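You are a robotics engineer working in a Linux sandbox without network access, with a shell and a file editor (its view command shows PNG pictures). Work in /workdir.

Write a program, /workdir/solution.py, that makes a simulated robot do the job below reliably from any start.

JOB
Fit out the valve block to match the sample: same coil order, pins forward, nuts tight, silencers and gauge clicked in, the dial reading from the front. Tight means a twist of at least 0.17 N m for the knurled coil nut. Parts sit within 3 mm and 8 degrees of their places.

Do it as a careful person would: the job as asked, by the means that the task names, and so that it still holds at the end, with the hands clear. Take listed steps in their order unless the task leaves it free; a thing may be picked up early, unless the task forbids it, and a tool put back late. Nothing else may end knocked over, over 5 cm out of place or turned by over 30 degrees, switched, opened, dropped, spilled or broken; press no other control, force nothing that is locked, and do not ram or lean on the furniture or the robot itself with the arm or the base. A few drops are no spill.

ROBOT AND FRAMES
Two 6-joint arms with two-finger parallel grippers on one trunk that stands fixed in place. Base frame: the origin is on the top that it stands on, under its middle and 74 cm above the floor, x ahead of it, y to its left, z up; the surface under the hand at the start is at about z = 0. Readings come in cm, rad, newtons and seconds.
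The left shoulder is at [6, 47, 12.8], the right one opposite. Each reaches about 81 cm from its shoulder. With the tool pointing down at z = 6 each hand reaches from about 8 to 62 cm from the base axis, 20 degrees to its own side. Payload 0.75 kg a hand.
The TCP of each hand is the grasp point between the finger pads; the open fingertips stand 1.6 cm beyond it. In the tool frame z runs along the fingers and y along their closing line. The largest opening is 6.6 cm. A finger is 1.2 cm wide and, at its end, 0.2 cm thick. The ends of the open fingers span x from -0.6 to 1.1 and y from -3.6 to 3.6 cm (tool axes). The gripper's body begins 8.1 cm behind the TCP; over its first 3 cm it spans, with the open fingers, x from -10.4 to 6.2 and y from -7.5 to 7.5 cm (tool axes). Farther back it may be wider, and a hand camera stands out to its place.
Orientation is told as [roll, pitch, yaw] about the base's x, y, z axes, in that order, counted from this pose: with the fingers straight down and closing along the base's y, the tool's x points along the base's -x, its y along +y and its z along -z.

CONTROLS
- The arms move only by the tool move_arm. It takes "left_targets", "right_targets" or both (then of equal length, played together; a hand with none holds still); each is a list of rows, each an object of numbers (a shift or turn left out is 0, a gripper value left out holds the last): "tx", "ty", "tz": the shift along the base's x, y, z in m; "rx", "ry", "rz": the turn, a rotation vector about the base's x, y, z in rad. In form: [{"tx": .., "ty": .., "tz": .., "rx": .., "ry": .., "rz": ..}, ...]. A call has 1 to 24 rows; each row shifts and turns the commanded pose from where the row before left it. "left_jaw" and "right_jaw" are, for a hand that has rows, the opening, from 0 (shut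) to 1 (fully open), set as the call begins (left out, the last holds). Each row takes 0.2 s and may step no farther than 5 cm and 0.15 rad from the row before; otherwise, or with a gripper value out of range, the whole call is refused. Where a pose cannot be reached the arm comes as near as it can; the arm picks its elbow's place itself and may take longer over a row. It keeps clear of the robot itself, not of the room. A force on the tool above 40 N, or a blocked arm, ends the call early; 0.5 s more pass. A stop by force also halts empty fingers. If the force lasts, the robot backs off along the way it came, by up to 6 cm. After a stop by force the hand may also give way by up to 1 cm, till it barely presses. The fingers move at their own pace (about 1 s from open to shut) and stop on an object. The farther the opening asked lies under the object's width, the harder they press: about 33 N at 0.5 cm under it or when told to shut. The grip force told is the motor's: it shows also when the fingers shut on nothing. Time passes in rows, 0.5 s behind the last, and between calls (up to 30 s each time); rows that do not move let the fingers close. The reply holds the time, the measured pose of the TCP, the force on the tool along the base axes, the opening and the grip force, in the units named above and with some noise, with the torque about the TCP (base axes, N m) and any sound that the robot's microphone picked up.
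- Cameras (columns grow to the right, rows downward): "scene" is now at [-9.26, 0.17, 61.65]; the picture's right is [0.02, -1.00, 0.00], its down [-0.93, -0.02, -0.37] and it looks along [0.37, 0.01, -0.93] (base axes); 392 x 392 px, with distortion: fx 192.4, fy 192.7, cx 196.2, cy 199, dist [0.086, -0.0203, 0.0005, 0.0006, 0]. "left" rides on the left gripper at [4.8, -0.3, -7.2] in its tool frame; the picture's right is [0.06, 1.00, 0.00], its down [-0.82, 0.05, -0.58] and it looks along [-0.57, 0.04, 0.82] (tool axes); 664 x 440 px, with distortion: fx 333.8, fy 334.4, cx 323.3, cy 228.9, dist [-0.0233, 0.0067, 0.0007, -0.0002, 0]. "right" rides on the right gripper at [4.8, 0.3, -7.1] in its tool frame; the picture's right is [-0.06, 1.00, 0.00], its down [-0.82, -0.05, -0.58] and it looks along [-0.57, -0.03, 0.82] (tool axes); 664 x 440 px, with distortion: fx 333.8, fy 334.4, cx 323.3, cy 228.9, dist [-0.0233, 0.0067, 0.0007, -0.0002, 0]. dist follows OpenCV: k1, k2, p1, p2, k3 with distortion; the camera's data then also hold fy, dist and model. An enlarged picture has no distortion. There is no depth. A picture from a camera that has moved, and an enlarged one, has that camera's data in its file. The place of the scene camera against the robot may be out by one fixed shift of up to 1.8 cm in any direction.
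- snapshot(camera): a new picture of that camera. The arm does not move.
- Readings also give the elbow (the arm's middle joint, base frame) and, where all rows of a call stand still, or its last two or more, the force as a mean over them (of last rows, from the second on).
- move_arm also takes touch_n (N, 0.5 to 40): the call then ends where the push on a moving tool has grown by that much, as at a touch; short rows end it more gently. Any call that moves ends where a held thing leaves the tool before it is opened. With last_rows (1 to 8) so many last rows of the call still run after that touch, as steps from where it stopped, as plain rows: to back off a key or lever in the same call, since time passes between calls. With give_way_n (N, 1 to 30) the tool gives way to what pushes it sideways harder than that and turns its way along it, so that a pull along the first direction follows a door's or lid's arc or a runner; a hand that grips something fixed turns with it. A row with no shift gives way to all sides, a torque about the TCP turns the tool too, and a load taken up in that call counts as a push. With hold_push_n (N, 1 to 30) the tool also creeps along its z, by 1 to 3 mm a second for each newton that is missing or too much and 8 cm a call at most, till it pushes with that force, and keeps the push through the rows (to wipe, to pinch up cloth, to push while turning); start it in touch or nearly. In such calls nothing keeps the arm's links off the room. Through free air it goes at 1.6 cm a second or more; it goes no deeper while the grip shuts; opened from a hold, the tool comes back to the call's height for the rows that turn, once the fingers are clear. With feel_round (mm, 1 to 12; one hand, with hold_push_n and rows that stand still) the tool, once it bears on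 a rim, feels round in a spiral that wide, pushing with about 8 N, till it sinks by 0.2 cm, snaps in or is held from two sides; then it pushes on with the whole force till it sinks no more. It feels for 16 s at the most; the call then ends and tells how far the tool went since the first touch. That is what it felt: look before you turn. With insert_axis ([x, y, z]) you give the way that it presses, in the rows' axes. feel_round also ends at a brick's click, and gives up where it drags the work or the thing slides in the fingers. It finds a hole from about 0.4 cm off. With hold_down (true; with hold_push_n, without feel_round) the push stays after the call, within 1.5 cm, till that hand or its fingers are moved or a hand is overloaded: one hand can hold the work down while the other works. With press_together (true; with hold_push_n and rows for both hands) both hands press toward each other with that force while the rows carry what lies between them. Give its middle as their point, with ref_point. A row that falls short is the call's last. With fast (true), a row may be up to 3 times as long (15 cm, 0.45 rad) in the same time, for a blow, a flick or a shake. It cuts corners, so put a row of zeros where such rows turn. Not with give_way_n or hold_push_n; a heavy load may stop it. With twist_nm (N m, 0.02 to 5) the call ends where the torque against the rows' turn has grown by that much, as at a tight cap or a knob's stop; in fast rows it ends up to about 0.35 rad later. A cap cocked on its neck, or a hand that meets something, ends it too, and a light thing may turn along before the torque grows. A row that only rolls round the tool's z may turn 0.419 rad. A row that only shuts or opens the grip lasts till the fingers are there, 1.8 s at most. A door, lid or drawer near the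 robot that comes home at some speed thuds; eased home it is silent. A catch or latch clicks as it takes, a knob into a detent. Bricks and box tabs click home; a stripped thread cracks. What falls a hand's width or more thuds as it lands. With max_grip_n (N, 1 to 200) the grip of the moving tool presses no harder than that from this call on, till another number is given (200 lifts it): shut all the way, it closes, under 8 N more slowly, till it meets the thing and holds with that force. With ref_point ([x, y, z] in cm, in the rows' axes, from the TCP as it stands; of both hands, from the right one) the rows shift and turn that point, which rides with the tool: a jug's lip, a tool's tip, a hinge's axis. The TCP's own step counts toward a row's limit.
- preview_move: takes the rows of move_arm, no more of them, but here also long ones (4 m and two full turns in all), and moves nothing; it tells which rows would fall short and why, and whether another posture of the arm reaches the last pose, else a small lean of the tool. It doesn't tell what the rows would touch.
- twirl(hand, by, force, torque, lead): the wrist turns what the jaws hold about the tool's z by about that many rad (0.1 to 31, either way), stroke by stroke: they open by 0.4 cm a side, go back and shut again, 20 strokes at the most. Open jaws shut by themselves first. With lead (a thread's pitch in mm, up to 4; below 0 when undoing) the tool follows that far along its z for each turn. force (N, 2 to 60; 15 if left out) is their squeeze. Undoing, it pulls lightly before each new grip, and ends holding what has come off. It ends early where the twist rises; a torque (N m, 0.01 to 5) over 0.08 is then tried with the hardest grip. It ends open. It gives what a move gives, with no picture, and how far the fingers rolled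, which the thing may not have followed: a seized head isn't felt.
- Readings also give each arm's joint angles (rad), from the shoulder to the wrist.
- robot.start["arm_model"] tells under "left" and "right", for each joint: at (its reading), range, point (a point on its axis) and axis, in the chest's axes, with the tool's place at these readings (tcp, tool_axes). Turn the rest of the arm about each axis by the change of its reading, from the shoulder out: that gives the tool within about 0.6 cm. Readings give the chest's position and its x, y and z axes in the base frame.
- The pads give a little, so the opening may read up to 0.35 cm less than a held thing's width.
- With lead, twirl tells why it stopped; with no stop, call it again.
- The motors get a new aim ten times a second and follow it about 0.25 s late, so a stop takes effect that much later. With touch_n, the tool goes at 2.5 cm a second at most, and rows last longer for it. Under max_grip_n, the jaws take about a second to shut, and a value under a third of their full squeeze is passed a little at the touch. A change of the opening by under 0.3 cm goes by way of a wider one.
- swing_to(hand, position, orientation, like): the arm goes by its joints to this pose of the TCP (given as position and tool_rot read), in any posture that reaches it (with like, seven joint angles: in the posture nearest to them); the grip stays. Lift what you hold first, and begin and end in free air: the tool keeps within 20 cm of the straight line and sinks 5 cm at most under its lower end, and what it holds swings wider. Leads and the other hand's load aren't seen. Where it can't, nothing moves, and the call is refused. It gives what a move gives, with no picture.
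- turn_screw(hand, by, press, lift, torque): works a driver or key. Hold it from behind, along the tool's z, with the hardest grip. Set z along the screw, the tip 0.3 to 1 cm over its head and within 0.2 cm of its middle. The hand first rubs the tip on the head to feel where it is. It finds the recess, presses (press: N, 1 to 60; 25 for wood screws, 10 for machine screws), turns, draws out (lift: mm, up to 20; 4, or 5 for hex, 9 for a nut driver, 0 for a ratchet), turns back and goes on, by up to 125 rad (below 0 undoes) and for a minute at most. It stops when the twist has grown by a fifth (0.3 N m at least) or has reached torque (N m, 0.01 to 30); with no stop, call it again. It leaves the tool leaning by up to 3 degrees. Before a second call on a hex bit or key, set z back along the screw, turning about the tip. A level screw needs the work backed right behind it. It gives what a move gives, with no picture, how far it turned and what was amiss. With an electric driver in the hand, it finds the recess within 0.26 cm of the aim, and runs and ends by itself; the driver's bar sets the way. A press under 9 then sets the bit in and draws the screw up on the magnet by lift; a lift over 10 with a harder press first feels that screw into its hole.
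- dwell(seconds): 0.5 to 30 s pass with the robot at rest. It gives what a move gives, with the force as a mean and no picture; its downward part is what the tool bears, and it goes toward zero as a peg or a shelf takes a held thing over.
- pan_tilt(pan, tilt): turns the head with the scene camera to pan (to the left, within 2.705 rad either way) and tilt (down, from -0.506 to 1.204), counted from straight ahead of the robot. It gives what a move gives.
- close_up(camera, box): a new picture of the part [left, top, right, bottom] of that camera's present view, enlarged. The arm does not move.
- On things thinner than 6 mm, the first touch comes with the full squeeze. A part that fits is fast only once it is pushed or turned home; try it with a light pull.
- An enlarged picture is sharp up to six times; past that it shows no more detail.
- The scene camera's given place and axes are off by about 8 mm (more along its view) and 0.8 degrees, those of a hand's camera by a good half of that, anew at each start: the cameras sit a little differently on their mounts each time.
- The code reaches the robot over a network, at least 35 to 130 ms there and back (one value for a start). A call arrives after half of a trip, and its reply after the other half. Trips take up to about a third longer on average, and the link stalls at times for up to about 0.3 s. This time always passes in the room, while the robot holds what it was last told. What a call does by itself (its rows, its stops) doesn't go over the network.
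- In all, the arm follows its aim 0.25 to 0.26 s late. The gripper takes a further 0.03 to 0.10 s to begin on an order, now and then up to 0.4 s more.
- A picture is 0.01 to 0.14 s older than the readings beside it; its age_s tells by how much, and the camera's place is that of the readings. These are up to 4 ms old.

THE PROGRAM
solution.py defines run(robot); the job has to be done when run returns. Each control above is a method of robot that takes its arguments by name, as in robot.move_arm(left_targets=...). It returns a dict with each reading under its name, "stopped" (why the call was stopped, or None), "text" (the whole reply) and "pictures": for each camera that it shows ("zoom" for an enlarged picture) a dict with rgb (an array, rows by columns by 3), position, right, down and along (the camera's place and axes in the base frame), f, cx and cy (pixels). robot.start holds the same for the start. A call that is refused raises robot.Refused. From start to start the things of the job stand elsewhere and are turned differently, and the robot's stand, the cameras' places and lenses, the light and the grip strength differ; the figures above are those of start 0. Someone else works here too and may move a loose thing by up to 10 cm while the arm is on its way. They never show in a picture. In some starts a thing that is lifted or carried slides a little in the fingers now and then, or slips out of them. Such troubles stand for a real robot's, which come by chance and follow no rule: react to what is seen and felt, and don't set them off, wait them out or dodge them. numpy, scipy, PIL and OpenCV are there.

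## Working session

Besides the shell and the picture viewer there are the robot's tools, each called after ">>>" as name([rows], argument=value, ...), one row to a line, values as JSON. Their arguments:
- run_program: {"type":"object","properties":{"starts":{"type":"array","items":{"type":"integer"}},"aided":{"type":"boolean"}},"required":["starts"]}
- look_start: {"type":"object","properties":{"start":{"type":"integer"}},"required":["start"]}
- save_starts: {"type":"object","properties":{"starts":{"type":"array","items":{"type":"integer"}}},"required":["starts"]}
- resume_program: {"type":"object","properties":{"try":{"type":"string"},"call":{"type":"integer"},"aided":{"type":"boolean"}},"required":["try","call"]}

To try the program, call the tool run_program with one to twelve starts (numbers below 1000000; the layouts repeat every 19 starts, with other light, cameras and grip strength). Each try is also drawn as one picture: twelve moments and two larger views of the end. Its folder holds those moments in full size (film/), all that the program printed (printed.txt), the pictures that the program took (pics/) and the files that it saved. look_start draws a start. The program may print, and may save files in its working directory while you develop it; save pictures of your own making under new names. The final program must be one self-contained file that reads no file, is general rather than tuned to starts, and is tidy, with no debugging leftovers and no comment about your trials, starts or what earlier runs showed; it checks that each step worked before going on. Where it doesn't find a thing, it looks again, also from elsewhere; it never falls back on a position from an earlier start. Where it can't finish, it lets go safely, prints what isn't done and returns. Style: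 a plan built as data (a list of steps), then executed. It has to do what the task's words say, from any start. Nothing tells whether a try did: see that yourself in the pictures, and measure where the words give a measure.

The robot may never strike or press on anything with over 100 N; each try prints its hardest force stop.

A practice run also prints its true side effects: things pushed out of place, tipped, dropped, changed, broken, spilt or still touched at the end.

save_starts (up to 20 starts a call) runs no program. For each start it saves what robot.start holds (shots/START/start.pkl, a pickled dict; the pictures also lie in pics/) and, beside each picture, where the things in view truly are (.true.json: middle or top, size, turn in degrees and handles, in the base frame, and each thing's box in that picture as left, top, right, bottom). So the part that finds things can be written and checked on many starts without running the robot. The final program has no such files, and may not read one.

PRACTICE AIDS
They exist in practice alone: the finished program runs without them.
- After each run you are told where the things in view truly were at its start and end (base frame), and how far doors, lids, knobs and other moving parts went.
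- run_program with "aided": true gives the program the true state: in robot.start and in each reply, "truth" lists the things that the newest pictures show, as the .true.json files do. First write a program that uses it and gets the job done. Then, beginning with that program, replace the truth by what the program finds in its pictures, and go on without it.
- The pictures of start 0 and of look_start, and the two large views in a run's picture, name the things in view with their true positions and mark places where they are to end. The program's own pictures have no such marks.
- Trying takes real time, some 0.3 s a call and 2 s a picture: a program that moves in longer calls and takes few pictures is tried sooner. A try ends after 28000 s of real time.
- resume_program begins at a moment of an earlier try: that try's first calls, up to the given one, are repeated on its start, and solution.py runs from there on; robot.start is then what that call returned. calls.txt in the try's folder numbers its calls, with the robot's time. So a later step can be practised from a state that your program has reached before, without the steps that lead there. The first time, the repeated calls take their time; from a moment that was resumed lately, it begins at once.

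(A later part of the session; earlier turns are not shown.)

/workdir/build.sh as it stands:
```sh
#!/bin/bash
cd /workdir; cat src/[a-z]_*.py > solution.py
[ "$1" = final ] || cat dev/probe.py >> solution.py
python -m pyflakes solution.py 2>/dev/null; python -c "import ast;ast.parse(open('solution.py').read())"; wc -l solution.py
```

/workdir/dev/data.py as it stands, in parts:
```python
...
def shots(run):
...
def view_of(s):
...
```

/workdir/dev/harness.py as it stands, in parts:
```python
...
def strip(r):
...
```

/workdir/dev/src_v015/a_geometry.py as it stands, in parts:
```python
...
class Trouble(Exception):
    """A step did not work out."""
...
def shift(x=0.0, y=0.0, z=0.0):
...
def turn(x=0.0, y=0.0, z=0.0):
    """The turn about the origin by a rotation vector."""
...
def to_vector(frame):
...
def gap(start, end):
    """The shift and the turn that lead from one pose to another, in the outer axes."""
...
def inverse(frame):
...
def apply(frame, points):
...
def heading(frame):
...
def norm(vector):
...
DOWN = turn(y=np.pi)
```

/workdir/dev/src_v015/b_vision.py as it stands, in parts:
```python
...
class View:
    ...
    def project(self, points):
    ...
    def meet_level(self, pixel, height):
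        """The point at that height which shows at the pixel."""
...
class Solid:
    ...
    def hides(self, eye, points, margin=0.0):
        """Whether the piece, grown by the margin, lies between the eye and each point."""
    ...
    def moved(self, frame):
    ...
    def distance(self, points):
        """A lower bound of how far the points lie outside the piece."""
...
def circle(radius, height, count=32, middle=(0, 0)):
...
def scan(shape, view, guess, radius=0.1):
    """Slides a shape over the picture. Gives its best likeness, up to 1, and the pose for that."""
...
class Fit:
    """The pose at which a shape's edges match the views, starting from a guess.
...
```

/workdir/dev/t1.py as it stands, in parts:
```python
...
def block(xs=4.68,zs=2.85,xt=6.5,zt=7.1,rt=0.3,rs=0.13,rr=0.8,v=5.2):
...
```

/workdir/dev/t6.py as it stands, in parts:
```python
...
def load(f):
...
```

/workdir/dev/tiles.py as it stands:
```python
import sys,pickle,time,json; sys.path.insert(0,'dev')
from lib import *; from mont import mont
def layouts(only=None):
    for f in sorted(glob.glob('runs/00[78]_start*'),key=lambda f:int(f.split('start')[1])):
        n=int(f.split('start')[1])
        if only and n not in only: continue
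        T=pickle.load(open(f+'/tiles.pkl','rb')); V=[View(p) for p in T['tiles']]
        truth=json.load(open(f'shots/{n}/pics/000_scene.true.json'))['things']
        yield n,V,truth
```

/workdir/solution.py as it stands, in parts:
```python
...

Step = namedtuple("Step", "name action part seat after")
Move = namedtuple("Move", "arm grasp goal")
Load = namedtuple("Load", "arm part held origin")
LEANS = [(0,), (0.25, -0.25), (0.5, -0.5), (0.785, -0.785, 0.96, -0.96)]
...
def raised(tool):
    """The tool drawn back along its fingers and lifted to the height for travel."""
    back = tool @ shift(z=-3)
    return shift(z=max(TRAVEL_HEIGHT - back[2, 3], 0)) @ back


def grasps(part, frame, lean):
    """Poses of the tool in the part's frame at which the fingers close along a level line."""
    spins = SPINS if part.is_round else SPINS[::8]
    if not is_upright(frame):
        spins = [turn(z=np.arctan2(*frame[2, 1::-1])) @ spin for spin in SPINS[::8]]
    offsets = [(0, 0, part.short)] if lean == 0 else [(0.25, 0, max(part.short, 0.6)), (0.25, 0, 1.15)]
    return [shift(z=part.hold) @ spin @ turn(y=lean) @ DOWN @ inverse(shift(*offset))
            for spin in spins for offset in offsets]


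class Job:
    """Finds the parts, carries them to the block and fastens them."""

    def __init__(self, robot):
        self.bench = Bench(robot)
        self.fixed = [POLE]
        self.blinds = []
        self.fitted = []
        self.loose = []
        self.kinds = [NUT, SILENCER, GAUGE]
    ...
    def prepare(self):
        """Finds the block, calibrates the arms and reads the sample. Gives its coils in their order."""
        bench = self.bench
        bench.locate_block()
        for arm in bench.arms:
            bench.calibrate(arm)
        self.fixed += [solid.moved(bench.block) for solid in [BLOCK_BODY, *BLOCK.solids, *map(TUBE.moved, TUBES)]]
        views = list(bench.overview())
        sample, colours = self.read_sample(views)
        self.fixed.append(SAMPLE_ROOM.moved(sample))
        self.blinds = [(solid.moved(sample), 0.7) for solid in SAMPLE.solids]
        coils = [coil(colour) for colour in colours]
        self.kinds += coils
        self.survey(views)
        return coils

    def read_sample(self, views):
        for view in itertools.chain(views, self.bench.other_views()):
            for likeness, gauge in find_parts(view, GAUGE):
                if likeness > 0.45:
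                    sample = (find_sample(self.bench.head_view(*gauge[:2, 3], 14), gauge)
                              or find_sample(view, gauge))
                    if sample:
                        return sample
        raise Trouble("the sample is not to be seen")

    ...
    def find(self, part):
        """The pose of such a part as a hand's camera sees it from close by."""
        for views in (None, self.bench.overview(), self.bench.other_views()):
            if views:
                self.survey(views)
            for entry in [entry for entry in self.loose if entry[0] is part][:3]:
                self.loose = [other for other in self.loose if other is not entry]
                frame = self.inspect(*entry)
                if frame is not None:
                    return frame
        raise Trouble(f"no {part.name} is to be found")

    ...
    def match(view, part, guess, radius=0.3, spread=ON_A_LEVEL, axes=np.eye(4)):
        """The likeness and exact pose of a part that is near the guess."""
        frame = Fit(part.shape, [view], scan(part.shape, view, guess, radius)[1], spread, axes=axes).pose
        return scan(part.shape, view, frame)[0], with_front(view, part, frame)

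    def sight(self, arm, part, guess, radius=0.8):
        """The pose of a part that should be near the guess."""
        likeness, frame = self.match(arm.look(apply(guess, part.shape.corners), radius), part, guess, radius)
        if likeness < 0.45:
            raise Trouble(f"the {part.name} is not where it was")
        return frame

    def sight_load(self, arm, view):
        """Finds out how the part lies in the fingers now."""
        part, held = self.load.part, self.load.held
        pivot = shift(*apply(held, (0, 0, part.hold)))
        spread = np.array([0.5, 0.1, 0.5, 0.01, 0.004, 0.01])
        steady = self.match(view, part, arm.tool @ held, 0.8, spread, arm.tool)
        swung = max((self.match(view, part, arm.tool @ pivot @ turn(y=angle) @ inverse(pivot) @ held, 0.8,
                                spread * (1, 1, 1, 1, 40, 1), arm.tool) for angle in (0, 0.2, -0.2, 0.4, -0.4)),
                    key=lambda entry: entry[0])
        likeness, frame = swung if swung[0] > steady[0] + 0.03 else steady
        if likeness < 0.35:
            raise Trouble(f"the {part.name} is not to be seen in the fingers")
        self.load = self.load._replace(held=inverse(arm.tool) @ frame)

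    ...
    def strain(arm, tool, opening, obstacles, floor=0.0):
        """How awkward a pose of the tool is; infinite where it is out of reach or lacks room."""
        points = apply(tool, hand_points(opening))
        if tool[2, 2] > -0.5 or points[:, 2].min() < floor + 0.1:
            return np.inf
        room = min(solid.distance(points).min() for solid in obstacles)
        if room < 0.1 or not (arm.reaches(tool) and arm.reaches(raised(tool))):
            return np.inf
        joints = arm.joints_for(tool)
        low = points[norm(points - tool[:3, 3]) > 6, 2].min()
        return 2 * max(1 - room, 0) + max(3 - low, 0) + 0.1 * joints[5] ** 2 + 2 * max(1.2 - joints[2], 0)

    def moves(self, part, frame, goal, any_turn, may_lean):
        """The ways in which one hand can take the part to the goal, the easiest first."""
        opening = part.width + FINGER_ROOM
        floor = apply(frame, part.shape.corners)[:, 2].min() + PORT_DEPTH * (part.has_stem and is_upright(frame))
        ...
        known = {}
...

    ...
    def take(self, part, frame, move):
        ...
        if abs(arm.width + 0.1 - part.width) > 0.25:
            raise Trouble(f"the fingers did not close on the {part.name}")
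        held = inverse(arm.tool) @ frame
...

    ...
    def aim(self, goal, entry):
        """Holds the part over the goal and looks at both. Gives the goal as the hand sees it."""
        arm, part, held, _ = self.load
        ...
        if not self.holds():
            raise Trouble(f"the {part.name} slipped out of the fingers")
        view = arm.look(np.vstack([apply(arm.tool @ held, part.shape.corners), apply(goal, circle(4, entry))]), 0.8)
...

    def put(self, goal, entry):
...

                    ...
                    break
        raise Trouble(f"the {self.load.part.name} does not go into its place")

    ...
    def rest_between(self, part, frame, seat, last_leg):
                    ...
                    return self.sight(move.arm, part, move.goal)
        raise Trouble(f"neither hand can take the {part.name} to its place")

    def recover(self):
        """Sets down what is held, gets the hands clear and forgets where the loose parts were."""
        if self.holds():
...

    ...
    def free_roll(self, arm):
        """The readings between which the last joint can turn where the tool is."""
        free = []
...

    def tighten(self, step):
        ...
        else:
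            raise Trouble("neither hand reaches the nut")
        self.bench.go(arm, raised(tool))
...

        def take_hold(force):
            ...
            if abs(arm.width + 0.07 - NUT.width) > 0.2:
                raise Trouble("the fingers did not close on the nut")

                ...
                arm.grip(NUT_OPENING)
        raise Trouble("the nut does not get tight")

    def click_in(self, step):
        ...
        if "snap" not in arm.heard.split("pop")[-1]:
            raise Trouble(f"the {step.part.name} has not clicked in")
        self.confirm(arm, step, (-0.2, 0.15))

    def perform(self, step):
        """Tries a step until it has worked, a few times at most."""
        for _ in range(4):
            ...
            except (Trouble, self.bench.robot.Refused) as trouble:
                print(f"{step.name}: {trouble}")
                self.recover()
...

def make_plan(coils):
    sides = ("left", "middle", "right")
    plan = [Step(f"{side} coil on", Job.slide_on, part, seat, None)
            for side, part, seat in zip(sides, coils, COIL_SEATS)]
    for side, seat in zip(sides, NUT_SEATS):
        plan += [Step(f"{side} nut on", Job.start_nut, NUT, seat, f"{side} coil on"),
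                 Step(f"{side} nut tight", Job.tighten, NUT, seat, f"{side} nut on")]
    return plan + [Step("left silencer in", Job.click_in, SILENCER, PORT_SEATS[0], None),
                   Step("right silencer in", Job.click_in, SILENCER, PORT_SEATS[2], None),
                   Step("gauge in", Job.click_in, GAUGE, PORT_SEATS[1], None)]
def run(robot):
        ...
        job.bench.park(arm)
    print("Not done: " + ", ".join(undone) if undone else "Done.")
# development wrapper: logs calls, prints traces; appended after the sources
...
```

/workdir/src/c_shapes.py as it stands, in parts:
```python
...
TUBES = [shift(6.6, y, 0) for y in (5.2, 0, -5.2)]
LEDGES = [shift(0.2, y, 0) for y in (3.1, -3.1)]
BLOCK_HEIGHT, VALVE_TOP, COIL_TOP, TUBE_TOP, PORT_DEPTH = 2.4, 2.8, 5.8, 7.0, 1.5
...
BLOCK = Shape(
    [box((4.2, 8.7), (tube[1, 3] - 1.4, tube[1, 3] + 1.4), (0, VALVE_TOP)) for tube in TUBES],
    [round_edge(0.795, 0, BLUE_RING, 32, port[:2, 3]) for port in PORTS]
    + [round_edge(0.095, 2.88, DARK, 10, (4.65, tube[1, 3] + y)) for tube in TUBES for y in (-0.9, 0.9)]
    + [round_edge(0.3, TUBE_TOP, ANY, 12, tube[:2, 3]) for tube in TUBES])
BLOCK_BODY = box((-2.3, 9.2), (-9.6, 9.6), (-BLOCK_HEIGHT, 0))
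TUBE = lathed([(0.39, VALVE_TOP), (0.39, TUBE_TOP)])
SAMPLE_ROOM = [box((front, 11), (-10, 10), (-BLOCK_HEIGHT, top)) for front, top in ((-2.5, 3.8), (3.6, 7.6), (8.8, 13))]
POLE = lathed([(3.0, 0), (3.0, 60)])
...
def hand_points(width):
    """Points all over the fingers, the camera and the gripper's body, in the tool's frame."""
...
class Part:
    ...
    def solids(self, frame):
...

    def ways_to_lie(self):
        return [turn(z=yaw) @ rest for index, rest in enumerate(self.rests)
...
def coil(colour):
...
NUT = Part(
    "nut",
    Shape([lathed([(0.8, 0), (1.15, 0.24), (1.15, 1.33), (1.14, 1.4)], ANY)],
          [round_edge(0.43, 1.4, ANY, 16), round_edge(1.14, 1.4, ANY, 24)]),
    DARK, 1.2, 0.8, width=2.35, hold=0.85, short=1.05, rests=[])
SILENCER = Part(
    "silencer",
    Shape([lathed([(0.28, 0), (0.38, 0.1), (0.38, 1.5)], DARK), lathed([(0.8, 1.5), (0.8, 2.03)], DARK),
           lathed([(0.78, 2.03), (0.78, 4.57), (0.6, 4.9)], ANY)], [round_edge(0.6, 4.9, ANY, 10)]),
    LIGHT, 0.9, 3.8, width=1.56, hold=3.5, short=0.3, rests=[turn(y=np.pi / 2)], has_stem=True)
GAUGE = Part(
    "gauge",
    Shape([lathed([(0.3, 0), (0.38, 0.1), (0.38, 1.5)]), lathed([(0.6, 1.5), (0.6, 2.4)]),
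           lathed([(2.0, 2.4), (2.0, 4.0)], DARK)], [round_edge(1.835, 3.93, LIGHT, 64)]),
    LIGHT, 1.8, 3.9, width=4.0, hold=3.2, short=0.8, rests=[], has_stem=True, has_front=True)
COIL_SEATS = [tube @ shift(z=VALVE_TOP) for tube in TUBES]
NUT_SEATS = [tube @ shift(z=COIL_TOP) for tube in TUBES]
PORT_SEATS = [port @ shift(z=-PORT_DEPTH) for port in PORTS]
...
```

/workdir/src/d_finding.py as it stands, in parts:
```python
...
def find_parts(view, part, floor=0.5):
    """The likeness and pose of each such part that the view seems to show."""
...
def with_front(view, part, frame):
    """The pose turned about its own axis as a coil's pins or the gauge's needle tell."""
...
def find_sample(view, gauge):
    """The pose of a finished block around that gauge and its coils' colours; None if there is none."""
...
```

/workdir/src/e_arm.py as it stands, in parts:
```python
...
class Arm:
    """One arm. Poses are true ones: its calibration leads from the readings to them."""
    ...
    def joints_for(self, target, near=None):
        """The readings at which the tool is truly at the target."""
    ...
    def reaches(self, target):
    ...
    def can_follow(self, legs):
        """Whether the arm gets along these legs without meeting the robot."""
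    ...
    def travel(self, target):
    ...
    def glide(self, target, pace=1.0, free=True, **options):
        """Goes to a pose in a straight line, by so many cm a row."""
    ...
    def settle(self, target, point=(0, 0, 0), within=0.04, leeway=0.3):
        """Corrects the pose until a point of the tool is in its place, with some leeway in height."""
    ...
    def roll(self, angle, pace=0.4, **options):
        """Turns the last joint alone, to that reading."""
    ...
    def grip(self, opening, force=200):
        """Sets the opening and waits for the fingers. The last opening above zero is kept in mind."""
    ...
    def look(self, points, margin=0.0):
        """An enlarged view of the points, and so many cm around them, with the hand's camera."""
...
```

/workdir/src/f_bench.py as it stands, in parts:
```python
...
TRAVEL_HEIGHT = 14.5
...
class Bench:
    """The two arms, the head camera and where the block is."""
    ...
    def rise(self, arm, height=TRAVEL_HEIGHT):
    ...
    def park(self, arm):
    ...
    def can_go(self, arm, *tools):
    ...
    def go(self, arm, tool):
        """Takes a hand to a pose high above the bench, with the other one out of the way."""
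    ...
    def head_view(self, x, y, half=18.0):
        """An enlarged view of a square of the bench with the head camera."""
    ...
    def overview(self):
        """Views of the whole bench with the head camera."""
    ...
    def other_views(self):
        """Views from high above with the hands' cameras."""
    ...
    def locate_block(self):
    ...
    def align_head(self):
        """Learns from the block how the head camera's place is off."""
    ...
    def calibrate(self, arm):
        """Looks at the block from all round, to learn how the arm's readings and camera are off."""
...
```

```bash
cd /workdir && cat > src/g_job.py <<'E'
# ---------------------------------------------------------------------------- the job

Step = namedtuple("Step", "name action part seat after")
Move = namedtuple("Move", "arm grasp goal")
Load = namedtuple("Load", "arm part held origin")
LEANS = [(0,), (0, 0.25, -0.25), (0.25, -0.25, 0.5, -0.5), (0.785, -0.785, 0.96, -0.96)]
SPINS = [turn(z=index * np.pi / 8) for index in range(16)]
NUT_OPENING, MOST_TURNS, TIGHT = 4.2, 11, 0.27
FEEL_AROUND = [(0, 0), (0, 0), (0.13, 0), (-0.13, 0), (0, 0.13), (0, -0.13)]
ON_A_LEVEL = [1.0, 1.0, 1.0, 0.015, 0.015, 0.2]


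def is_upright(frame):
    return frame[2, 2] > 0.97


def apart(first, second):
    """The level distance between two poses."""
    return norm(first[:2, 3] - second[:2, 3])


def raised(tool):
    """The tool drawn back along its fingers and lifted to the height for travel."""
    back = tool @ shift(z=-3)
    return shift(z=max(TRAVEL_HEIGHT - back[2, 3], 0)) @ back


def opening_for(part, frame):
    return part.width + (1.5 if is_upright(frame) else 0.8)


def grasps(part, frame, lean):
    """Poses of the tool in the part's frame at which the fingers close along a level line."""
    spins = SPINS if part.is_round else SPINS[::8]
    if not is_upright(frame):
        spins = [turn(z=np.arctan2(*frame[2, 1::-1])) @ spin for spin in SPINS[::8]]
    offsets = [(0, 0, part.short)] if lean == 0 else [(0.25, 0, max(part.short, 0.6)), (0.25, 0, 1.15)]
    return [shift(z=part.hold) @ spin @ turn(y=lean) @ DOWN @ inverse(shift(*offset))
            for spin in spins for offset in offsets]


class Job:
    """Finds the parts, carries them to the block and fastens them."""

    def __init__(self, robot):
        self.bench = Bench(robot)
        self.kinds = [NUT, SILENCER, GAUGE]
        self.fixed = [POLE]
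        self.landmarks = []
        self.fitted = []
        self.loose = []
        self.stray = None
        self.load = None

    # ------------------------------------------------------------------------ looking

    def prepare(self):
        """Finds the block, calibrates the arms and reads the sample. Gives its coils in their order."""
        bench = self.bench
        bench.locate_block()
        for arm in bench.arms:
            bench.calibrate(arm)
        bench.align_head()
        views = list(bench.overview())
        sample, colours = self.read_sample(views)
        self.landmarks = ([solid.moved(sample) for solid in SAMPLE_ROOM]
                          + [TUBE.moved(bench.block @ tube) for tube in TUBES])
        self.fixed += self.landmarks + [solid.moved(bench.block) for solid in [BLOCK_BODY, *BLOCK.solids]]
        coils = [coil(colour) for colour in colours]
        self.kinds += coils
        self.survey(views)
        return coils

    def read_sample(self, views):
        for view in itertools.chain(views, self.bench.other_views()):
            for likeness, gauge in find_parts(view, GAUGE):
                if likeness > 0.45:
                    sample = (find_sample(self.bench.head_view(*gauge[:2, 3], 14), gauge)
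                              or find_sample(view, gauge))
                    if sample:
                        return sample
        raise Trouble("the sample is not to be seen")

    def fitted_solids(self):
        return [solid for part, frame in self.fitted for solid in part.solids(frame)]

    def survey(self, views):
        """Renews the list of loose parts where the views show the bench."""
        found, kept = [], self.loose
        for view in views:
            kept = [(part, frame) for part, frame in kept
                    if not view.holds(view.project(apply(frame, part.shape.corners)), 0.05 * view.size[1]).all()]
            taken = [(solid, 0) for solid in self.landmarks] + [(solid, 0.6) for solid in self.fitted_solids()]
            for part in self.kinds:
                for likeness, frame in find_parts(view, part):
                    behind = view.meet_level(view.project(apply(frame, part.eye)), 0)[None]
                    if likeness > 0.48 and not any(solid.hides(view.camera[:3, 3], behind, margin)[0]
                                                   for solid, margin in taken):
                        found.append((likeness, part, frame))
        self.loose = []
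        for part, frame in [entry[1:] for entry in sorted(found, key=lambda entry: -entry[0])] + kept:
            if not any(part.meets(frame, *other) for other in self.loose):
                self.loose.append((part, frame))

    def find(self, part):
        """The pose of such a part as a hand's camera sees it from close by."""
        for views in (None, self.bench.overview(), self.bench.other_views()):
            if views:
                self.survey(views)
            if self.stray and self.stray[0] is part and (views or self.loose):
                self.loose, self.stray = [self.stray, *self.loose], None
            for _, guess in [entry for entry in self.loose if entry[0] is part][:4]:
                view, frame = self.inspect(part, guess)
                self.loose = [entry for entry in self.loose if entry[1] is not guess]
                if frame is not None:
                    self.survey([view])
                    self.loose = [entry for entry in self.loose if not part.meets(frame, *entry)]
                    return frame
        raise Trouble(f"no {part.name} is to be found")

    def inspect(self, part, guess):
        """Looks at the place from above. Gives the view and the pose of the part near it, or None."""
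        middle = apply(guess, part.eye)
        pointing = heading(guess) if part.has_front else 0
        views = [(arm, shift(*middle[:2], TRAVEL_HEIGHT + 1) @ turn(z=pointing) @ spin @ turn(y=lean) @ DOWN)
                 for arm in self.bench.arms for spin in SPINS[::2] for lean in (0, 0.3)]
        rated = [(self.strain(arm, tool, 3.0, self.fixed) + 3 * norm(tool[:2, 2]), arm, tool) for arm, tool in views]
        for strain, arm, tool in sorted(rated, key=lambda entry: entry[0])[:6]:
            if strain < np.inf and self.bench.can_go(arm, tool):
                self.bench.go(arm, tool)
                view = arm.look(middle, 6.5)
                view.blinds += [(solid, 0.3) for solid in self.fitted_solids()]
                found = [entry for floor in (0.4, 2.3, 5.4, 8.6) for entry in find_parts(view, part, floor)
                         if norm((apply(entry[1], part.eye) - middle)[:2]) < 3.5]
                fits = [self.match(view, part, frame) for _, frame in sorted(found, key=lambda entry: -entry[0])[:4]]
                likeness, frame = max(fits, key=lambda entry: entry[0], default=(0, None))
                return view, frame if likeness > 0.5 else None
        return None, None

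    @staticmethod
    def match(view, part, guess, radius=0.3, spread=ON_A_LEVEL, axes=np.eye(4)):
        """The likeness and exact pose of a part that is near the guess."""
        frame = scan(part.shape, view, guess, radius)[1]
        for _ in range(1 + part.has_front):
            frame = with_front(view, part, Fit(part.shape, [view], frame, spread, axes=axes).pose)
        return scan(part.shape, view, frame)[0], frame

    def sight(self, arm, part, guess, radius=0.8):
        """The pose of a part that should be near the guess."""
        likeness, frame = self.match(arm.look(apply(guess, part.shape.corners), radius), part, guess, radius)
        if part.is_round and not part.has_front:
            frame = frame @ turn(z=heading(inverse(frame) @ guess))
        if likeness < 0.42 or norm(gap(guess, frame)[3:]) > 0.4:
            raise Trouble(f"the {part.name} is not as it should be")
        return frame

    def sight_load(self, arm, view):
        """Finds out how the part lies in the fingers now."""
        part, held = self.load.part, self.load.held
        pivot = shift(*apply(held, (0, 0, part.hold)))
        spread = np.array([0.5, 0.1, 0.5, 0.01, 0.004, 0.01])
        steady = self.match(view, part, arm.tool @ held, 0.8, spread, arm.tool)
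        swung = max((self.match(view, part, arm.tool @ pivot @ turn(y=angle) @ inverse(pivot) @ held, 0.8,
                                spread * (1, 1, 1, 1, 40, 1), arm.tool) for angle in (0, 0.2, -0.2, 0.4, -0.4)),
                    key=lambda entry: entry[0])
        likeness, frame = swung if swung[0] > steady[0] + 0.1 else steady
        if likeness < 0.3:
            raise Trouble(f"the {part.name} is not to be seen in the fingers")
        self.load = self.load._replace(held=inverse(arm.tool) @ frame)

    # ------------------------------------------------------------------------ choosing a grasp

    @staticmethod
    def strain(arm, tool, opening, obstacles, floor=0.0):
        """How awkward a pose of the tool is; infinite where it is out of reach or lacks room."""
        points = apply(tool, hand_points(opening))
        if tool[2, 2] > -0.5 or points[:, 2].min() < floor + 0.1:
            return np.inf
        room = min(solid.distance(points).min() for solid in obstacles)
        if room < 0.1 or not (arm.reaches(tool) and arm.reaches(raised(tool))):
            return np.inf
        joints = arm.joints_for(tool)
        low = points[norm(points - tool[:3, 3]) > 6, 2].min()
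        return 2 * max(1 - room, 0) + max(3 - low, 0) + 0.1 * joints[5] ** 2 + 2 * max(1.2 - joints[2], 0)

    def moves(self, part, frame, goal, any_turn, leans):
        """The ways in which one hand can take the part to the goal, the easiest first."""
        opening = opening_for(part, frame)
        floor = apply(frame, part.shape.corners)[:, 2].min() + PORT_DEPTH * (part.has_stem and is_upright(frame))
        obstacles = self.fixed + [solid for kind, place in self.fitted + self.loose for solid in kind.solids(place)]
        known, rated = {}, []
        for arm, lean in itertools.product(self.bench.arms, leans):
            for grasp in grasps(part, frame, lean):
                taking = self.strain(arm, frame @ grasp, opening, obstacles, floor)
                end_on = abs((grasp @ arm.mount)[2, 2]) * (not is_upright(frame))
                taking += norm(grasp[:3, 3] - (0, 0, part.hold)) + 6 * abs(lean) * is_upright(frame) + 8 * end_on
                for end in [goal @ spin for spin in SPINS[:16 if any_turn else 1] if taking < np.inf]:
                    key = (arm.side, *(end @ grasp).round(2).flat)
                    if key not in known:
                        known[key] = self.strain(arm, end @ grasp, opening, obstacles)
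                    rated.append((taking + known[key], Move(arm, grasp, end)))
        return [move for strain, move in sorted(rated, key=lambda entry: entry[0])[:30] if strain < np.inf]

    def choose(self, part, frame, goal, any_turn, leans):
        for move in self.moves(part, frame, goal, any_turn, leans):
            start, end = frame @ move.grasp, move.goal @ move.grasp
            if self.bench.can_go(move.arm, raised(start), start, raised(start), raised(end), end):
                return move
        return None

    def resting_places(self, part):
        """Free places on the block where a part can wait for another grasp."""
        places = [self.bench.block @ place for place in (PORT_SEATS if part.has_stem else LEDGES)]
        return [place @ spin for spin in SPINS[:1 if part.is_round else 16:2] for place in places
                if all(apart(place, other) > 3 for _, other in self.fitted + self.loose)]

    def next_move(self, part, frame, seat):
        """A move to the seat, or else to a place from which a hand can take the part there."""
        for leans in LEANS[part.has_stem:]:
            move = self.choose(part, frame, seat, not part.has_front, leans)
            for place in [] if move else self.resting_places(part):
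                if move is None and self.moves(part, place, seat, not part.has_front, LEANS[part.has_stem]):
                    move = self.choose(part, frame, place, part.is_round, leans)
            if move:
                return move
        raise Trouble(f"neither hand can take the {part.name} to its place")

    # ------------------------------------------------------------------------ carrying

    def take(self, part, frame, move):
        arm = move.arm
        self.bench.go(arm, raised(frame @ move.grasp))
        arm.grip(opening_for(part, frame))
        for back in (3.0, 1.0, 0.0):
            arm.glide(frame @ move.grasp @ shift(z=-back))
            frame = self.sight(arm, part, frame)
        arm.settle(frame @ move.grasp, within=0.07, leeway=0.15)
        arm.grip(0)
        if abs(arm.width + 0.1 - part.width) > 0.25:
            raise Trouble(f"the fingers did not close on the {part.name}")
        held = inverse(arm.tool) @ frame
        self.load = Load(arm, part, shift(y=-held[1, 3]) @ held, frame)
        arm.glide(shift(z=2.5) @ arm.tool, 0.6)
        self.bench.rise(arm)
        arm.heard = ""

    def holds(self):
        return self.load is not None and self.load.arm.width > self.load.part.width - 0.6

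    def entry(self, goal):
        """How far above the goal the held part meets its hole or its tube."""
        if self.load.part.has_stem:
            return PORT_DEPTH * is_upright(goal)
        place = inverse(self.bench.block) @ goal
        return max(TUBE_TOP - place[2, 3], 0) * any(apart(place, tube) < 1 for tube in TUBES)

    def aim(self, goal):
        """Holds the part over the goal and looks at both. Gives the goal as the hand sees it."""
        (arm, part, held, _), entry = self.load, self.entry(goal)
        arm.glide(shift(z=entry + (4.0 if part is GAUGE else 2.2)) @ goal @ inverse(held))
        if not self.holds():
            raise Trouble(f"the {part.name} slipped out of the fingers")
        view = arm.look(np.vstack([apply(arm.tool @ held, part.shape.corners), apply(goal, circle(4, entry))]), 0.8)
        self.sight_load(arm, view)
        view.blinds += [(solid, 0.15) for solid in self.fitted_solids() + part.solids(arm.tool @ self.load.held)]
        fit = Fit(BLOCK, [view], self.bench.block, [0.15] * 3 + [0.004] * 3, 0.25)
        return fit.pose @ inverse(self.bench.block) @ goal if fit.support > 0.7 and fit.count > 15 else goal

    def put(self, goal):
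        """Lowers the part until it has entered its hole or tube. Gives the tool's pose for the goal."""
        arm, entry = self.load.arm, self.entry(goal)
        over = shift(z=entry + 2.2) @ goal @ inverse(self.load.held)
        self.bench.go(arm, shift(z=max(TRAVEL_HEIGHT - over[2, 3], 0)) @ over)
        for offset in FEEL_AROUND:
            seated = self.aim(goal) @ inverse(self.load.held)
            seated = shift(*arm.tool[:2, :2] @ offset) @ seated
            arm.glide(shift(z=entry + 0.45) @ seated, 0.6)
            if entry < 0.5:
                return seated
            arm.settle(shift(z=entry + 0.45) @ seated, self.load.held[:3, 3])
            for depth in (0.8, 1.1):
                arm.glide(shift(z=entry - depth) @ seated, 0.3, free=False)
                if gap(seated, arm.tool)[2] < entry - min(0.45, 0.22 * entry):
                    return seated
                if arm.force[2] > 9:
                    break
        raise Trouble(f"the {self.load.part.name} does not go into its place")

    def set_down(self, goal):
        """Puts the part at the goal, lowers it until it rests and lets go."""
        arm, seated = self.load.arm, self.put(goal)
        for depth in (0.1, 0.4):
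            arm.glide(shift(z=-depth) @ seated, 0.5, free=False)
            if gap(seated, arm.tool)[2] < 0.1 or arm.force[2] > 8:
                break
        self.let_go(arm)

    def let_go(self, arm):
        self.load = None
        arm.grip(arm.opening)
        arm.glide(arm.tool @ shift(z=-3), 0.8)
        self.bench.rise(arm)

    def fetch(self, step):
        """Takes a part into a hand that can bring it to its seat. Gives that move."""
        part, seat = step.part, self.bench.block @ step.seat
        frame = self.find(part)
        for _ in range(3):
            move = self.next_move(part, frame, seat)
            self.take(part, frame, move)
            if apart(move.goal, seat) < 0.1 and not (part.has_front and abs(gap(move.goal, seat)[5]) > 0.01):
                return move
            self.set_down(move.goal)
            frame = self.inspect(part, move.goal)[1] if move.grasp[2, 2] > -0.9 else self.sight(move.arm, part, move.goal)
            if frame is None:
                break
        raise Trouble(f"the {part.name} does not get to its place")

    def recover(self):
        """Sets down what is held, gets the hands clear and forgets where the loose parts were."""
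        try:
            if self.holds():
                self.set_down(self.load.origin)
        except (Trouble, self.bench.robot.Refused) as trouble:
            print(f"While setting a part down: {trouble}")
        self.load, self.loose = None, []
        for arm in self.bench.arms:
            if arm.tool[2, 3] < TRAVEL_HEIGHT + 2:
                self.let_go(arm)

    # ------------------------------------------------------------------------ the steps

    def confirm(self, arm, step, heights):
        """Checks that the part stands at its seat, within these heights, and takes note of it."""
        part, seat = step.part, self.bench.block @ step.seat
        guess = shift(z=np.mean(heights)) @ seat
        self.fitted = [entry for entry in self.fitted if norm(gap(entry[1], seat)[:3]) > 1]

        def sits_right(frame):
            error = gap(seat, frame if part.has_front else frame @ turn(z=heading(inverse(frame) @ seat)))
            return (norm(error[:2]) < 0.25 and heights[0] < error[2] < heights[1] and norm(error[3:5]) < 0.08
                    and abs(error[5]) < np.radians(5.5))

        likeness, frame = self.match(arm.look(apply(guess, part.shape.corners), 0.8), part, guess, 0.8)
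        if likeness < 0.42 or not sits_right(frame):
            frame = self.inspect(part, guess)[1]
            if frame is None or not sits_right(frame):
                self.stray = part, guess
                raise Trouble(f"the {part.name} does not sit right")
        self.fitted.append((part, seat))

    def slide_on(self, step):
        move = self.fetch(step)
        self.set_down(move.goal)
        self.confirm(move.arm, step, (-0.2, 0.25))

    def start_nut(self, step):
        move = self.fetch(step)
        self.put(move.goal)
        self.let_go(move.arm)
        self.confirm(move.arm, step, (-0.2, 1.05))

    def free_roll(self, arm):
        """The readings between which the last joint can turn where the tool is."""
        free = []
        for end in (-2.8, 2.8):
            for angle in np.linspace(end, arm.read[5], 8):
                if arm.can_follow([np.linspace(arm.read, np.r_[arm.read[:5], angle], 20)]):
                    break
            free.append(angle)
        return free

    def tighten(self, step):
        axis = shift(*(self.bench.block @ step.seat)[:3, 3]) @ shift(z=NUT.hold + NUT.short + 0.15)
        rated = [(self.strain(arm, axis @ spin @ DOWN, NUT_OPENING, self.fixed), arm, axis @ spin @ DOWN)
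                 for arm in self.bench.arms for spin in SPINS]
        for strain, arm, tool in sorted(rated, key=lambda entry: entry[0]):
            if strain < np.inf and self.bench.can_go(arm, raised(tool), tool):
                break
        else:
            raise Trouble("neither hand reaches the nut")
        self.bench.go(arm, raised(tool))
        arm.grip(NUT_OPENING)
        arm.glide(tool, 0.8)
        clockwise = int(np.sign(arm.chain.axes[5] @ arm.chain.tool[:3, 2]))
        first, last = self.free_roll(arm)[::clockwise]

        def take_hold(force):
            arm.roll(first)
            arm.settle(axis @ turn(z=heading(arm.tool @ DOWN)) @ DOWN, within=0.06, leeway=0.22)
            arm.grip(0, force)
            if abs(arm.width + 0.07 - NUT.width) > 0.2:
                raise Trouble("the fingers did not close on the nut")

        for _ in range(int(MOST_TURNS * 2 * np.pi / max(abs(last - first), 1.0))):
            take_hold(15)
            try:
                arm.roll(last, 0.3, twist_nm=0.09)
                resists = arm.twist > 0.13
            except Stopped:
                resists = True
            arm.grip(NUT_OPENING)
            if resists:
                take_hold(28)
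                for _ in range(8):
                    arm.roll(arm.command[5] + 0.07 * clockwise)
                    if arm.twist >= TIGHT:
                        self.let_go(arm)
                        return self.confirm(arm, step, (-0.25, 0.2))
                arm.grip(NUT_OPENING)
        raise Trouble("the nut does not get tight")

    def click_in(self, step):
        move = self.fetch(step)
        arm, seated = move.arm, self.put(move.goal)
        for depth in np.arange(0, 1.6, 0.25):
            if "snap" in arm.heard or arm.force[2] > 22:
                break
            arm.glide(shift(z=-depth) @ seated, 0.3, free=False)
        self.let_go(arm)
        if "snap" not in arm.heard.split("pop")[-1]:
            self.stray = step.part, move.goal
            raise Trouble(f"the {step.part.name} has not clicked in")
        self.confirm(arm, step, (-0.25, 0.25))

    def perform(self, step):
        """Tries a step until it has worked, a few times at most."""
        for attempt in range(5):
            try:
                if attempt:
                    self.recover()
                step.action(self, step)
                return True
            except (Trouble, self.bench.robot.Refused) as trouble:
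                print(f"{step.name}: {trouble}")
        self.stand_down()
        return False

    def stand_down(self):
        """Lets go of everything and parks the hands."""
        try:
            self.recover()
            for arm in self.bench.arms:
                self.bench.park(arm)
        except (Trouble, self.bench.robot.Refused) as trouble:
            print(f"While getting the hands clear: {trouble}")


def make_plan(coils):
    sides = ("left", "middle", "right")
    plan = [Step(f"{side} coil on", Job.slide_on, part, seat, None)
            for side, part, seat in zip(sides, coils, COIL_SEATS)]
    for side, seat in zip(sides, NUT_SEATS):
        plan += [Step(f"{side} nut on", Job.start_nut, NUT, seat, f"{side} coil on"),
                 Step(f"{side} nut tight", Job.tighten, NUT, seat, f"{side} nut on")]
    return plan + [Step("left silencer in", Job.click_in, SILENCER, PORT_SEATS[0], None),
                   Step("right silencer in", Job.click_in, SILENCER, PORT_SEATS[2], None),
                   Step("gauge in", Job.click_in, GAUGE, PORT_SEATS[1], None)]


def run(robot):
    job = Job(robot)
    undone = []
    try:
        plan = make_plan(job.prepare())
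    except (Trouble, robot.Refused) as trouble:
        plan, undone = [], [f"the whole job, as {trouble}"]
    for step in plan:
        if step.after in undone or not job.perform(step):
            undone.append(step.name)
    job.stand_down()
    print("Not done: " + ", ".join(undone) if undone else "Done.")
E
python - <<'E'
def sub(path,old,new,count=1):
    s=open(path).read(); assert old in s,(path,old); open(path,'w').write(s.replace(old,new,count))
sub('/workdir/src/c_shapes.py','''    def ways_to_lie(self):''','''    def meets(self, frame, other, place):
        """Whether this part and another one would overlap, seen from above."""
        outlines = [cv2.convexHull(apply(at, part.shape.corners)[:, :2].astype(np.float32))
                    for part, at in ((self, frame), (other, place))]
        return cv2.intersectConvexConvex(*outlines)[0] > 0.2 * min(map(cv2.contourArea, outlines))

    def ways_to_lie(self):''')
E
cat > dev/probe.py <<'E'


# development wrapper: logs calls, prints traces; appended after the sources
import pickle,traceback,sys,time
np.set_printoptions(precision=2,suppress=True,linewidth=200)
def _strip(r):
    r=dict(r)
    if not r.get('pictures'): r.pop('truth',None)
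    if 'pictures' in r: r['pictures']={c:{k:v for k,v in p.items() if k!='rgb'} for c,p in r['pictures'].items()}
    return r
_SKIP=('stops so far','left_','right_','chest','clock','head pan','truth','left joints','right joints')
_out=open('trace.txt','w') if '_QUIET' not in globals() else sys.stdout
def _p(*a): print(len(_L.log),*a,file=_out,flush=True)
class _Logged:
    def __init__(s,robot): s._r=robot; s.start=robot.start; s.Refused=robot.Refused; s.log=[]
    def __getattr__(s,name):
        f=getattr(s._r,name)
        def call(**k):
            try: r=f(**k)
            except s.Refused as e: _p('   REFUSED',name,e); raise
            s.log.append((name,k,_strip(r)))
            if name not in('close_up','snapshot','preview_move'):
                x=[l[:170] for l in r['text'].split('\n') if not l.startswith(_SKIP) and l.strip()]
                if x: _p('   TEXT',name,x)
            return r
        return call
_D=np.array([1,1,1,57.3,57.3,57.3])
def _short(x):
    if isinstance(x,np.ndarray) and x.shape==(4,4): return ' '.join(str(to_vector(x if x[2,2]>-0.5 else x@DOWN)*_D).split())
    if isinstance(x,Part): return x.name
    if isinstance(x,Arm): return x.side
    if isinstance(x,Step): return x.name
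    if isinstance(x,(tuple,list)): return '('+', '.join(map(_short,x))+')'
    if isinstance(x,float): return '%.2f'%x
    if isinstance(x,(View,Job,Bench)): return ''
    if isinstance(x,np.ndarray): return ' '.join(str(x).split())
    return str(x)
def _wrap(cls,name,before=False):
    f=cls.__dict__[name]; static=isinstance(f,staticmethod); f=getattr(cls,name)
    def g(*a,**k):
        if before: _p(name,_short(a[1:]),'cpu %.0f'%time.process_time())
        try: r=f(*a,**k)
        except Trouble as t: _p(' ',name,'TROUBLE',t); raise
        if not before: _p(' ',name,_short(a[1:3]),'->',_short(r))
        return r
    setattr(cls,name,staticmethod(g) if static else g)
for _n in ('inspect','next_move','sight','free_roll'): _wrap(Job,_n)
_wrap(Job,'perform',True); _wrap(Job,'recover',True)
_match=Job.match; _M=[]
def _m(*a,**k):
    r=_match(*a,**k); _M.append(r); return r
Job.match=staticmethod(_m)
_sl=Job.sight_load
def _sight_load(s,arm,view):
    old=s.load.held; _M.clear()
    try: _sl(s,arm,view)
    finally: _p('    load like %.2f swung %.2f'%(_M[0][0],max(m[0] for m in _M[1:])),'held',_short(DOWN@s.load.held),'change',_short(gap(old,s.load.held)*_D))
Job.sight_load=_sight_load
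_aim=Job.aim
def _a(s,goal):
    r=_aim(s,goal); _p('    aim',_short(gap(goal,r)*_D)); return r
Job.aim=_a
_cf=Job.confirm
def _c(s,arm,step,h):
    _M.clear()
    try: _cf(s,arm,step,h)
    finally:
        if _M: _p('    confirm %.2f'%_M[0][0],_short(gap(s.bench.block@step.seat,_M[0][1])*_D))
Job.confirm=_c
_gl=Arm.glide
def _g(s,target,pace=1.0,free=True,**k):
    _gl(s,target,pace,free,**k)
    if not free: _p('      push to z %.2f off'%target[2,3],_short(gap(target,s.tool)[:3]),'F',_short(s.force),'w',s.width)
Arm.glide=_g
_rl=Arm.roll
def _r(s,angle,*a,**k):
    try: _rl(s,angle,*a,**k)
    finally:
        if s.width<2.5: _p('      roll %.2f tw'%s.read[5],s.twist,'at',_short(s.tool[:3,3]))
Arm.roll=_r
_print=print
def print(*a,**k):
    _print(*a,**k)
    if 'file' not in k: _p('PRINT',*a)
_survey=Job.survey
def _sv(s,v):
    _survey(s,v); _p('  survey',' '.join('%s(%.0f,%.0f%s)'%(p.name[:3],f[0,3],f[1,3],'' if f[2,2]>.9 else ' L') for p,f in s.loose))
Job.survey=_sv
_prep=Job.prepare; _state={}
def _pr(s):
    r=_prep(s); _state.update(block=s.bench.block,errors=[a.errors for a in s.bench.arms],k=len(_L.log),head_shift=s.bench.head_shift,tones=[c.tone for c in r]); _p('block',_short(s.bench.block),len(s.bench.sightings)); return r
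Job.prepare=_pr
_run=run
def run(robot):
    global _L
    _L=_Logged(robot); t0=time.time()
    try: _run(_L)
    except Exception: traceback.print_exc(file=sys.stdout)
    print('calls',len(_L.log),'real %.0f cpu %.0f'%(time.time()-t0,time.process_time()))
    pickle.dump(dict(start=_strip(robot.start),log=_L.log,state=_state),open('log.pkl','wb'))
E
./build.sh
```

```text
1511 solution.py
```

```bash
cd /workdir && cat > dev/r11.py <<'E'
import sys; sys.path.insert(0,'dev')
from data import *
import types
RUNS=['015_start0','015_start4','015_start12','015_start16']
COL={'green':[71,117,74],'orange':[172,88,58],'blue':[75,101,148]}
out={}
for run in RUNS:
    for s in shots(run):
        for key,w,H in (('nut',2.25,1.4),('valve coil',2.1,3),('sil',1.44,4.9),('gau',3.86,4)):
            if abs(s['width']-w)<0.06:
                ts=[t for t in s['truth'] if key in t['name'] and norm(np.array(t['centre'])-s['tool'][:3,3])<3 and t['tilt']<3]
                for t in ts:
                    c=np.array(t['centre']); part={'nut':NUT,'sil':SILENCER,'gau':GAUGE}.get(key) or coil(np.array(COL[t['name'].split()[0]],float))
                    g=shift(c[0],c[1],c[2]-H/2)@turn(z=np.radians(t['yaw']+90))@shift(.6*(key=='valve coil')); held=inverse(s['tool'])@g; held[1,3]=0
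                    v=view_of(s); T=s['tool']; sp=np.array([0.5, 0.1, 0.5, 0.01, 0.004, 0.01])
                    held=inverse(T)@Job.match(v,part,T@held,.8,sp,T)[1]
                    pivot=shift(*apply(held,(0,0,part.hold)))
                    row=[]
                    for a in (0,.15,-.15,.3,-.3):   # pretend the prior is off by a
                        h=pivot@turn(y=a)@inverse(pivot)@held
                        st=Job.match(v,part,T@h,.8,sp,T)
                        sw=max((Job.match(v,part,T@pivot@turn(y=b)@inverse(pivot)@h,.8,sp*(1,1,1,1,40,1),T) for b in (0,.2,-.2,.4,-.4)),key=lambda e:e[0])
                        row+=[sw[0]-st[0],np.degrees(np.arccos(min(1,sw[1][2,2])))]
                        if a==0: row+=[st[0]]
                    out.setdefault(key,[]).append(row)
np.set_printoptions(precision=2)
for k,r in out.items(): print(k); print(np.array(r)[:9])
E
python dev/r11.py
```

```text
valve coil
[[ 0.    0.08  0.78  0.1   0.08  0.18  0.07  0.2   0.09  0.26  0.09]
 [ 0.    0.77  0.74  0.08  0.24  0.24  0.25  0.08  0.25  0.09  0.25]
 [ 0.    0.54  0.8   0.11  0.54  0.11  0.5   0.19  0.53  0.21  0.51]
 [ 0.    0.6   0.75  0.03  0.6   0.02  0.58  0.1   0.59  0.04  0.58]
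 [-0.    0.75  0.55  0.04  0.74  0.18  0.75  0.07  0.75  0.14  0.75]
 [-0.    0.36  0.85  0.08  0.37  0.18  0.35  0.16  0.37  0.34  0.37]
 [ 0.    0.15  0.76  0.07  0.14  0.15  0.14  0.23  0.15  0.17  0.14]
 [ 0.    0.38  0.74  0.03  0.39  0.05  0.37  0.13  0.38  0.    0.39]
 [ 0.    0.32  0.8   0.12  0.31  0.18  0.31  0.2   0.32  0.34  0.32]]
nut
[[ 0.01 22.93  0.43  0.04 16.94 -0.03 34.12  0.04 38.34 -0.01 19.02]
 [ 0.01  0.41  0.46  0.06  0.43  0.01  0.41  0.13  0.41  0.03  0.38]
 [ 0.    0.14  0.47  0.05 14.3  -0.01  0.12  0.09  0.16  0.02  0.16]
 [ 0.08 19.93  0.4   0.02 20.96  0.02 22.42  0.06  1.72  0.01 22.05]
 [-0.    1.27  0.47  0.04  1.25 -0.03  1.28  0.09  1.28 -0.01  1.28]
 [ 0.01  0.61  0.44  0.07  0.67 -0.02  0.62  0.07  0.62  0.    0.66]
 [ 0.    0.67  0.5   0.02 18.03 -0.02  0.65  0.03  0.66 -0.01  0.66]
 [ 0.05 16.26  0.42  0.02  1.76  0.02 27.61  0.06 27.27  0.03 28.16]
 [-0.01  1.62  0.49  0.01  1.64 -0.   25.12  0.07  1.61  0.    1.61]]
sil
[[ 0.01  0.83  0.67  0.16  0.94  0.17  1.01  0.16  1.06  0.32  1.06]
 [ 0.01  1.07  0.51  0.17  1.06  0.12  1.07  0.16  1.06  0.11  1.06]
 [-0.    0.18  0.68  0.12  0.58  0.14  0.49  0.22  0.64  0.18  0.64]
 [-0.01  0.25  0.58  0.15  0.25  0.18  0.25  0.13  0.25  0.16  0.25]
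 [-0.01  1.3   0.65  0.02  1.24  0.08  1.29  0.14  1.25  0.11  1.25]
 [-0.01  1.73  0.66  0.01  1.72  0.05  1.69  0.08  1.67  0.15  1.72]
 [-0.    1.08  0.65  0.03  1.09  0.04  1.12  0.07  1.06  0.09  1.06]
 [-0.01  0.47  0.49  0.07  0.46  0.05  0.46  0.15  0.46  0.1   0.46]
 [-0.    0.38  0.61  0.15  0.42  0.2   0.37  0.33  0.36  0.22  0.36]]
gau
[[ 0.    0.16  0.72  0.19  0.17  0.17  0.17  0.4   0.17  0.29  0.17]
 [-0.    0.19  0.7   0.2   0.19  0.11  0.18  0.33  0.19  0.28  0.19]
 [-0.    0.29  0.59  0.09  0.3   0.05  0.34  0.23  0.3   0.15  0.3 ]
 [ 0.    0.21  0.61  0.11  0.21  0.06  0.21  0.33  0.21  0.17  0.21]
 [ 0.02  3.12  0.63  0.1   0.58  0.07  0.58  0.24  0.58  0.17  3.01]
 [ 0.    0.18  0.62  0.08  0.18  0.13  2.11  0.29  3.81  0.19  0.18]
 [ 0.01  0.28  0.73  0.19  0.24  0.17  0.29  0.34  0.24  0.22  0.31]]
```

```bash
cd /workdir && cat > dev/t12.py <<'E'
from tiles import *
import types
for n,V,truth in layouts([int(a) for a in sys.argv[1:]]):
    t0=time.time(); J=Job.__new__(Job); J.kinds=[NUT,SILENCER,GAUGE]; J.fitted=[]; J.loose=[]
    J.bench=types.SimpleNamespace(other_views=lambda:[],head_view=lambda x,y,h:min(V,key=lambda v:norm(v.project(np.array([x,y,2.]))-v.size/2)))
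    sample,colours=J.read_sample(V); J.landmarks=[s.moved(sample) for s in SAMPLE_ROOM]; J.kinds+=[coil(c) for c in colours]; J.survey(V)
    print(n,' '.join('%s(%.0f,%.0f%s)'%(p.name[:3],f[0,3],f[1,3],'' if f[2,2]>.9 else ' L') for p,f in J.loose),round(time.time()-t0))
E
(python dev/t12.py 0 1 2 3 4 5 6 7 8 9 > /tmp/a.txt & python dev/t12.py 10 11 12 13 14 15 16 17 18 > /tmp/b.txt; wait; cat /tmp/a.txt /tmp/b.txt)
```

```text
0 nut(7,25) coi(12,30) gau(23,-31) nut(11,17) coi(18,21) nut(10,21) coi(15,25) sil(26,-20) sil(24,-25) sil(47,-29 L) 17
1 nut(17,31) coi(23,34) coi(26,24) nut(18,27) nut(20,22) coi(24,28) gau(12,-30) sil(16,-20) sil(18,-16) sil(46,-25 L) 14
2 coi(24,19) coi(22,29) gau(18,-34) nut(16,22) nut(15,27) nut(18,17) coi(23,24) sil(18,-11) sil(50,-26 L) sil(21,14 L) 15
3 coi(8,24) coi(13,32) nut(2,27) nut(5,30) nut(8,36) coi(11,28) sil(7,-16) gau(7,-22) sil(7,-12) 14
4 coi(21,11) coi(25,23) nut(19,26) coi(23,18) nut(14,16) nut(16,21) gau(37,-26) sil(34,-15) sil(35,-20) 15
5 gau(22,-32) nut(15,35) nut(16,30) coi(21,38) nut(18,24) coi(24,26) coi(23,31) sil(41,-15) sil(41,-11) 15
6 coi(21,19) coi(19,30) nut(13,31) nut(13,25) nut(13,20) coi(19,25) gau(14,-28) sil(13,-22) sil(13,-17) sil(43,-25 L) 13
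7 coi(4,30) coi(9,21) gau(25,-26) coi(7,26) nut(5,16) nut(-3,28) nut(1,22) sil(11,-10) sil(26,-21) 14
8 coi(7,28) coi(12,18) nut(2,25) nut(4,21) nut(6,16) gau(23,-29) coi(10,23) sil(12,-13) sil(13,-18) sil(44,-25 L) 14
9 coi(25,27) nut(18,30) coi(28,41) nut(19,35) nut(21,41) coi(26,33) gau(6,-22) sil(7,-16) sil(8,-11) 10
10 gau(14,-28) coi(9,33) coi(12,23) nut(1,31) nut(4,26) coi(9,28) nut(6,21) sil(21,-19) sil(24,-15) sil(61,58 L) 14
12 coi(9,20) gau(33,28) nut(1,23) nut(2,18) nut(-0,30) sil(14,-10 L) nut(47,32) sil(33,35) coi(55,25) nut(47,26) nut(47,38) coi(55,35) coi(55,39) coi(44,30) coi(55,37) 11
13 coi(27,17) coi(24,26) nut(18,24) nut(19,19) nut(21,15) gau(11,-27) coi(25,21) sil(6,-17) sil(26,-18) 13
16 coi(6,-19) coi(9,-29) nut(16,-28) nut(14,-18) nut(15,-21) coi(8,-24) gau(10,26) sil(28,21) sil(29,17) sil(17,3) sil(17,10) sil(17,-3) 10
17 coi(15,11) coi(20,21) nut(13,23) nut(12,18) coi(18,16) nut(10,12) sil(16,-18) sil(37,-18) gau(34,-23) 14
```

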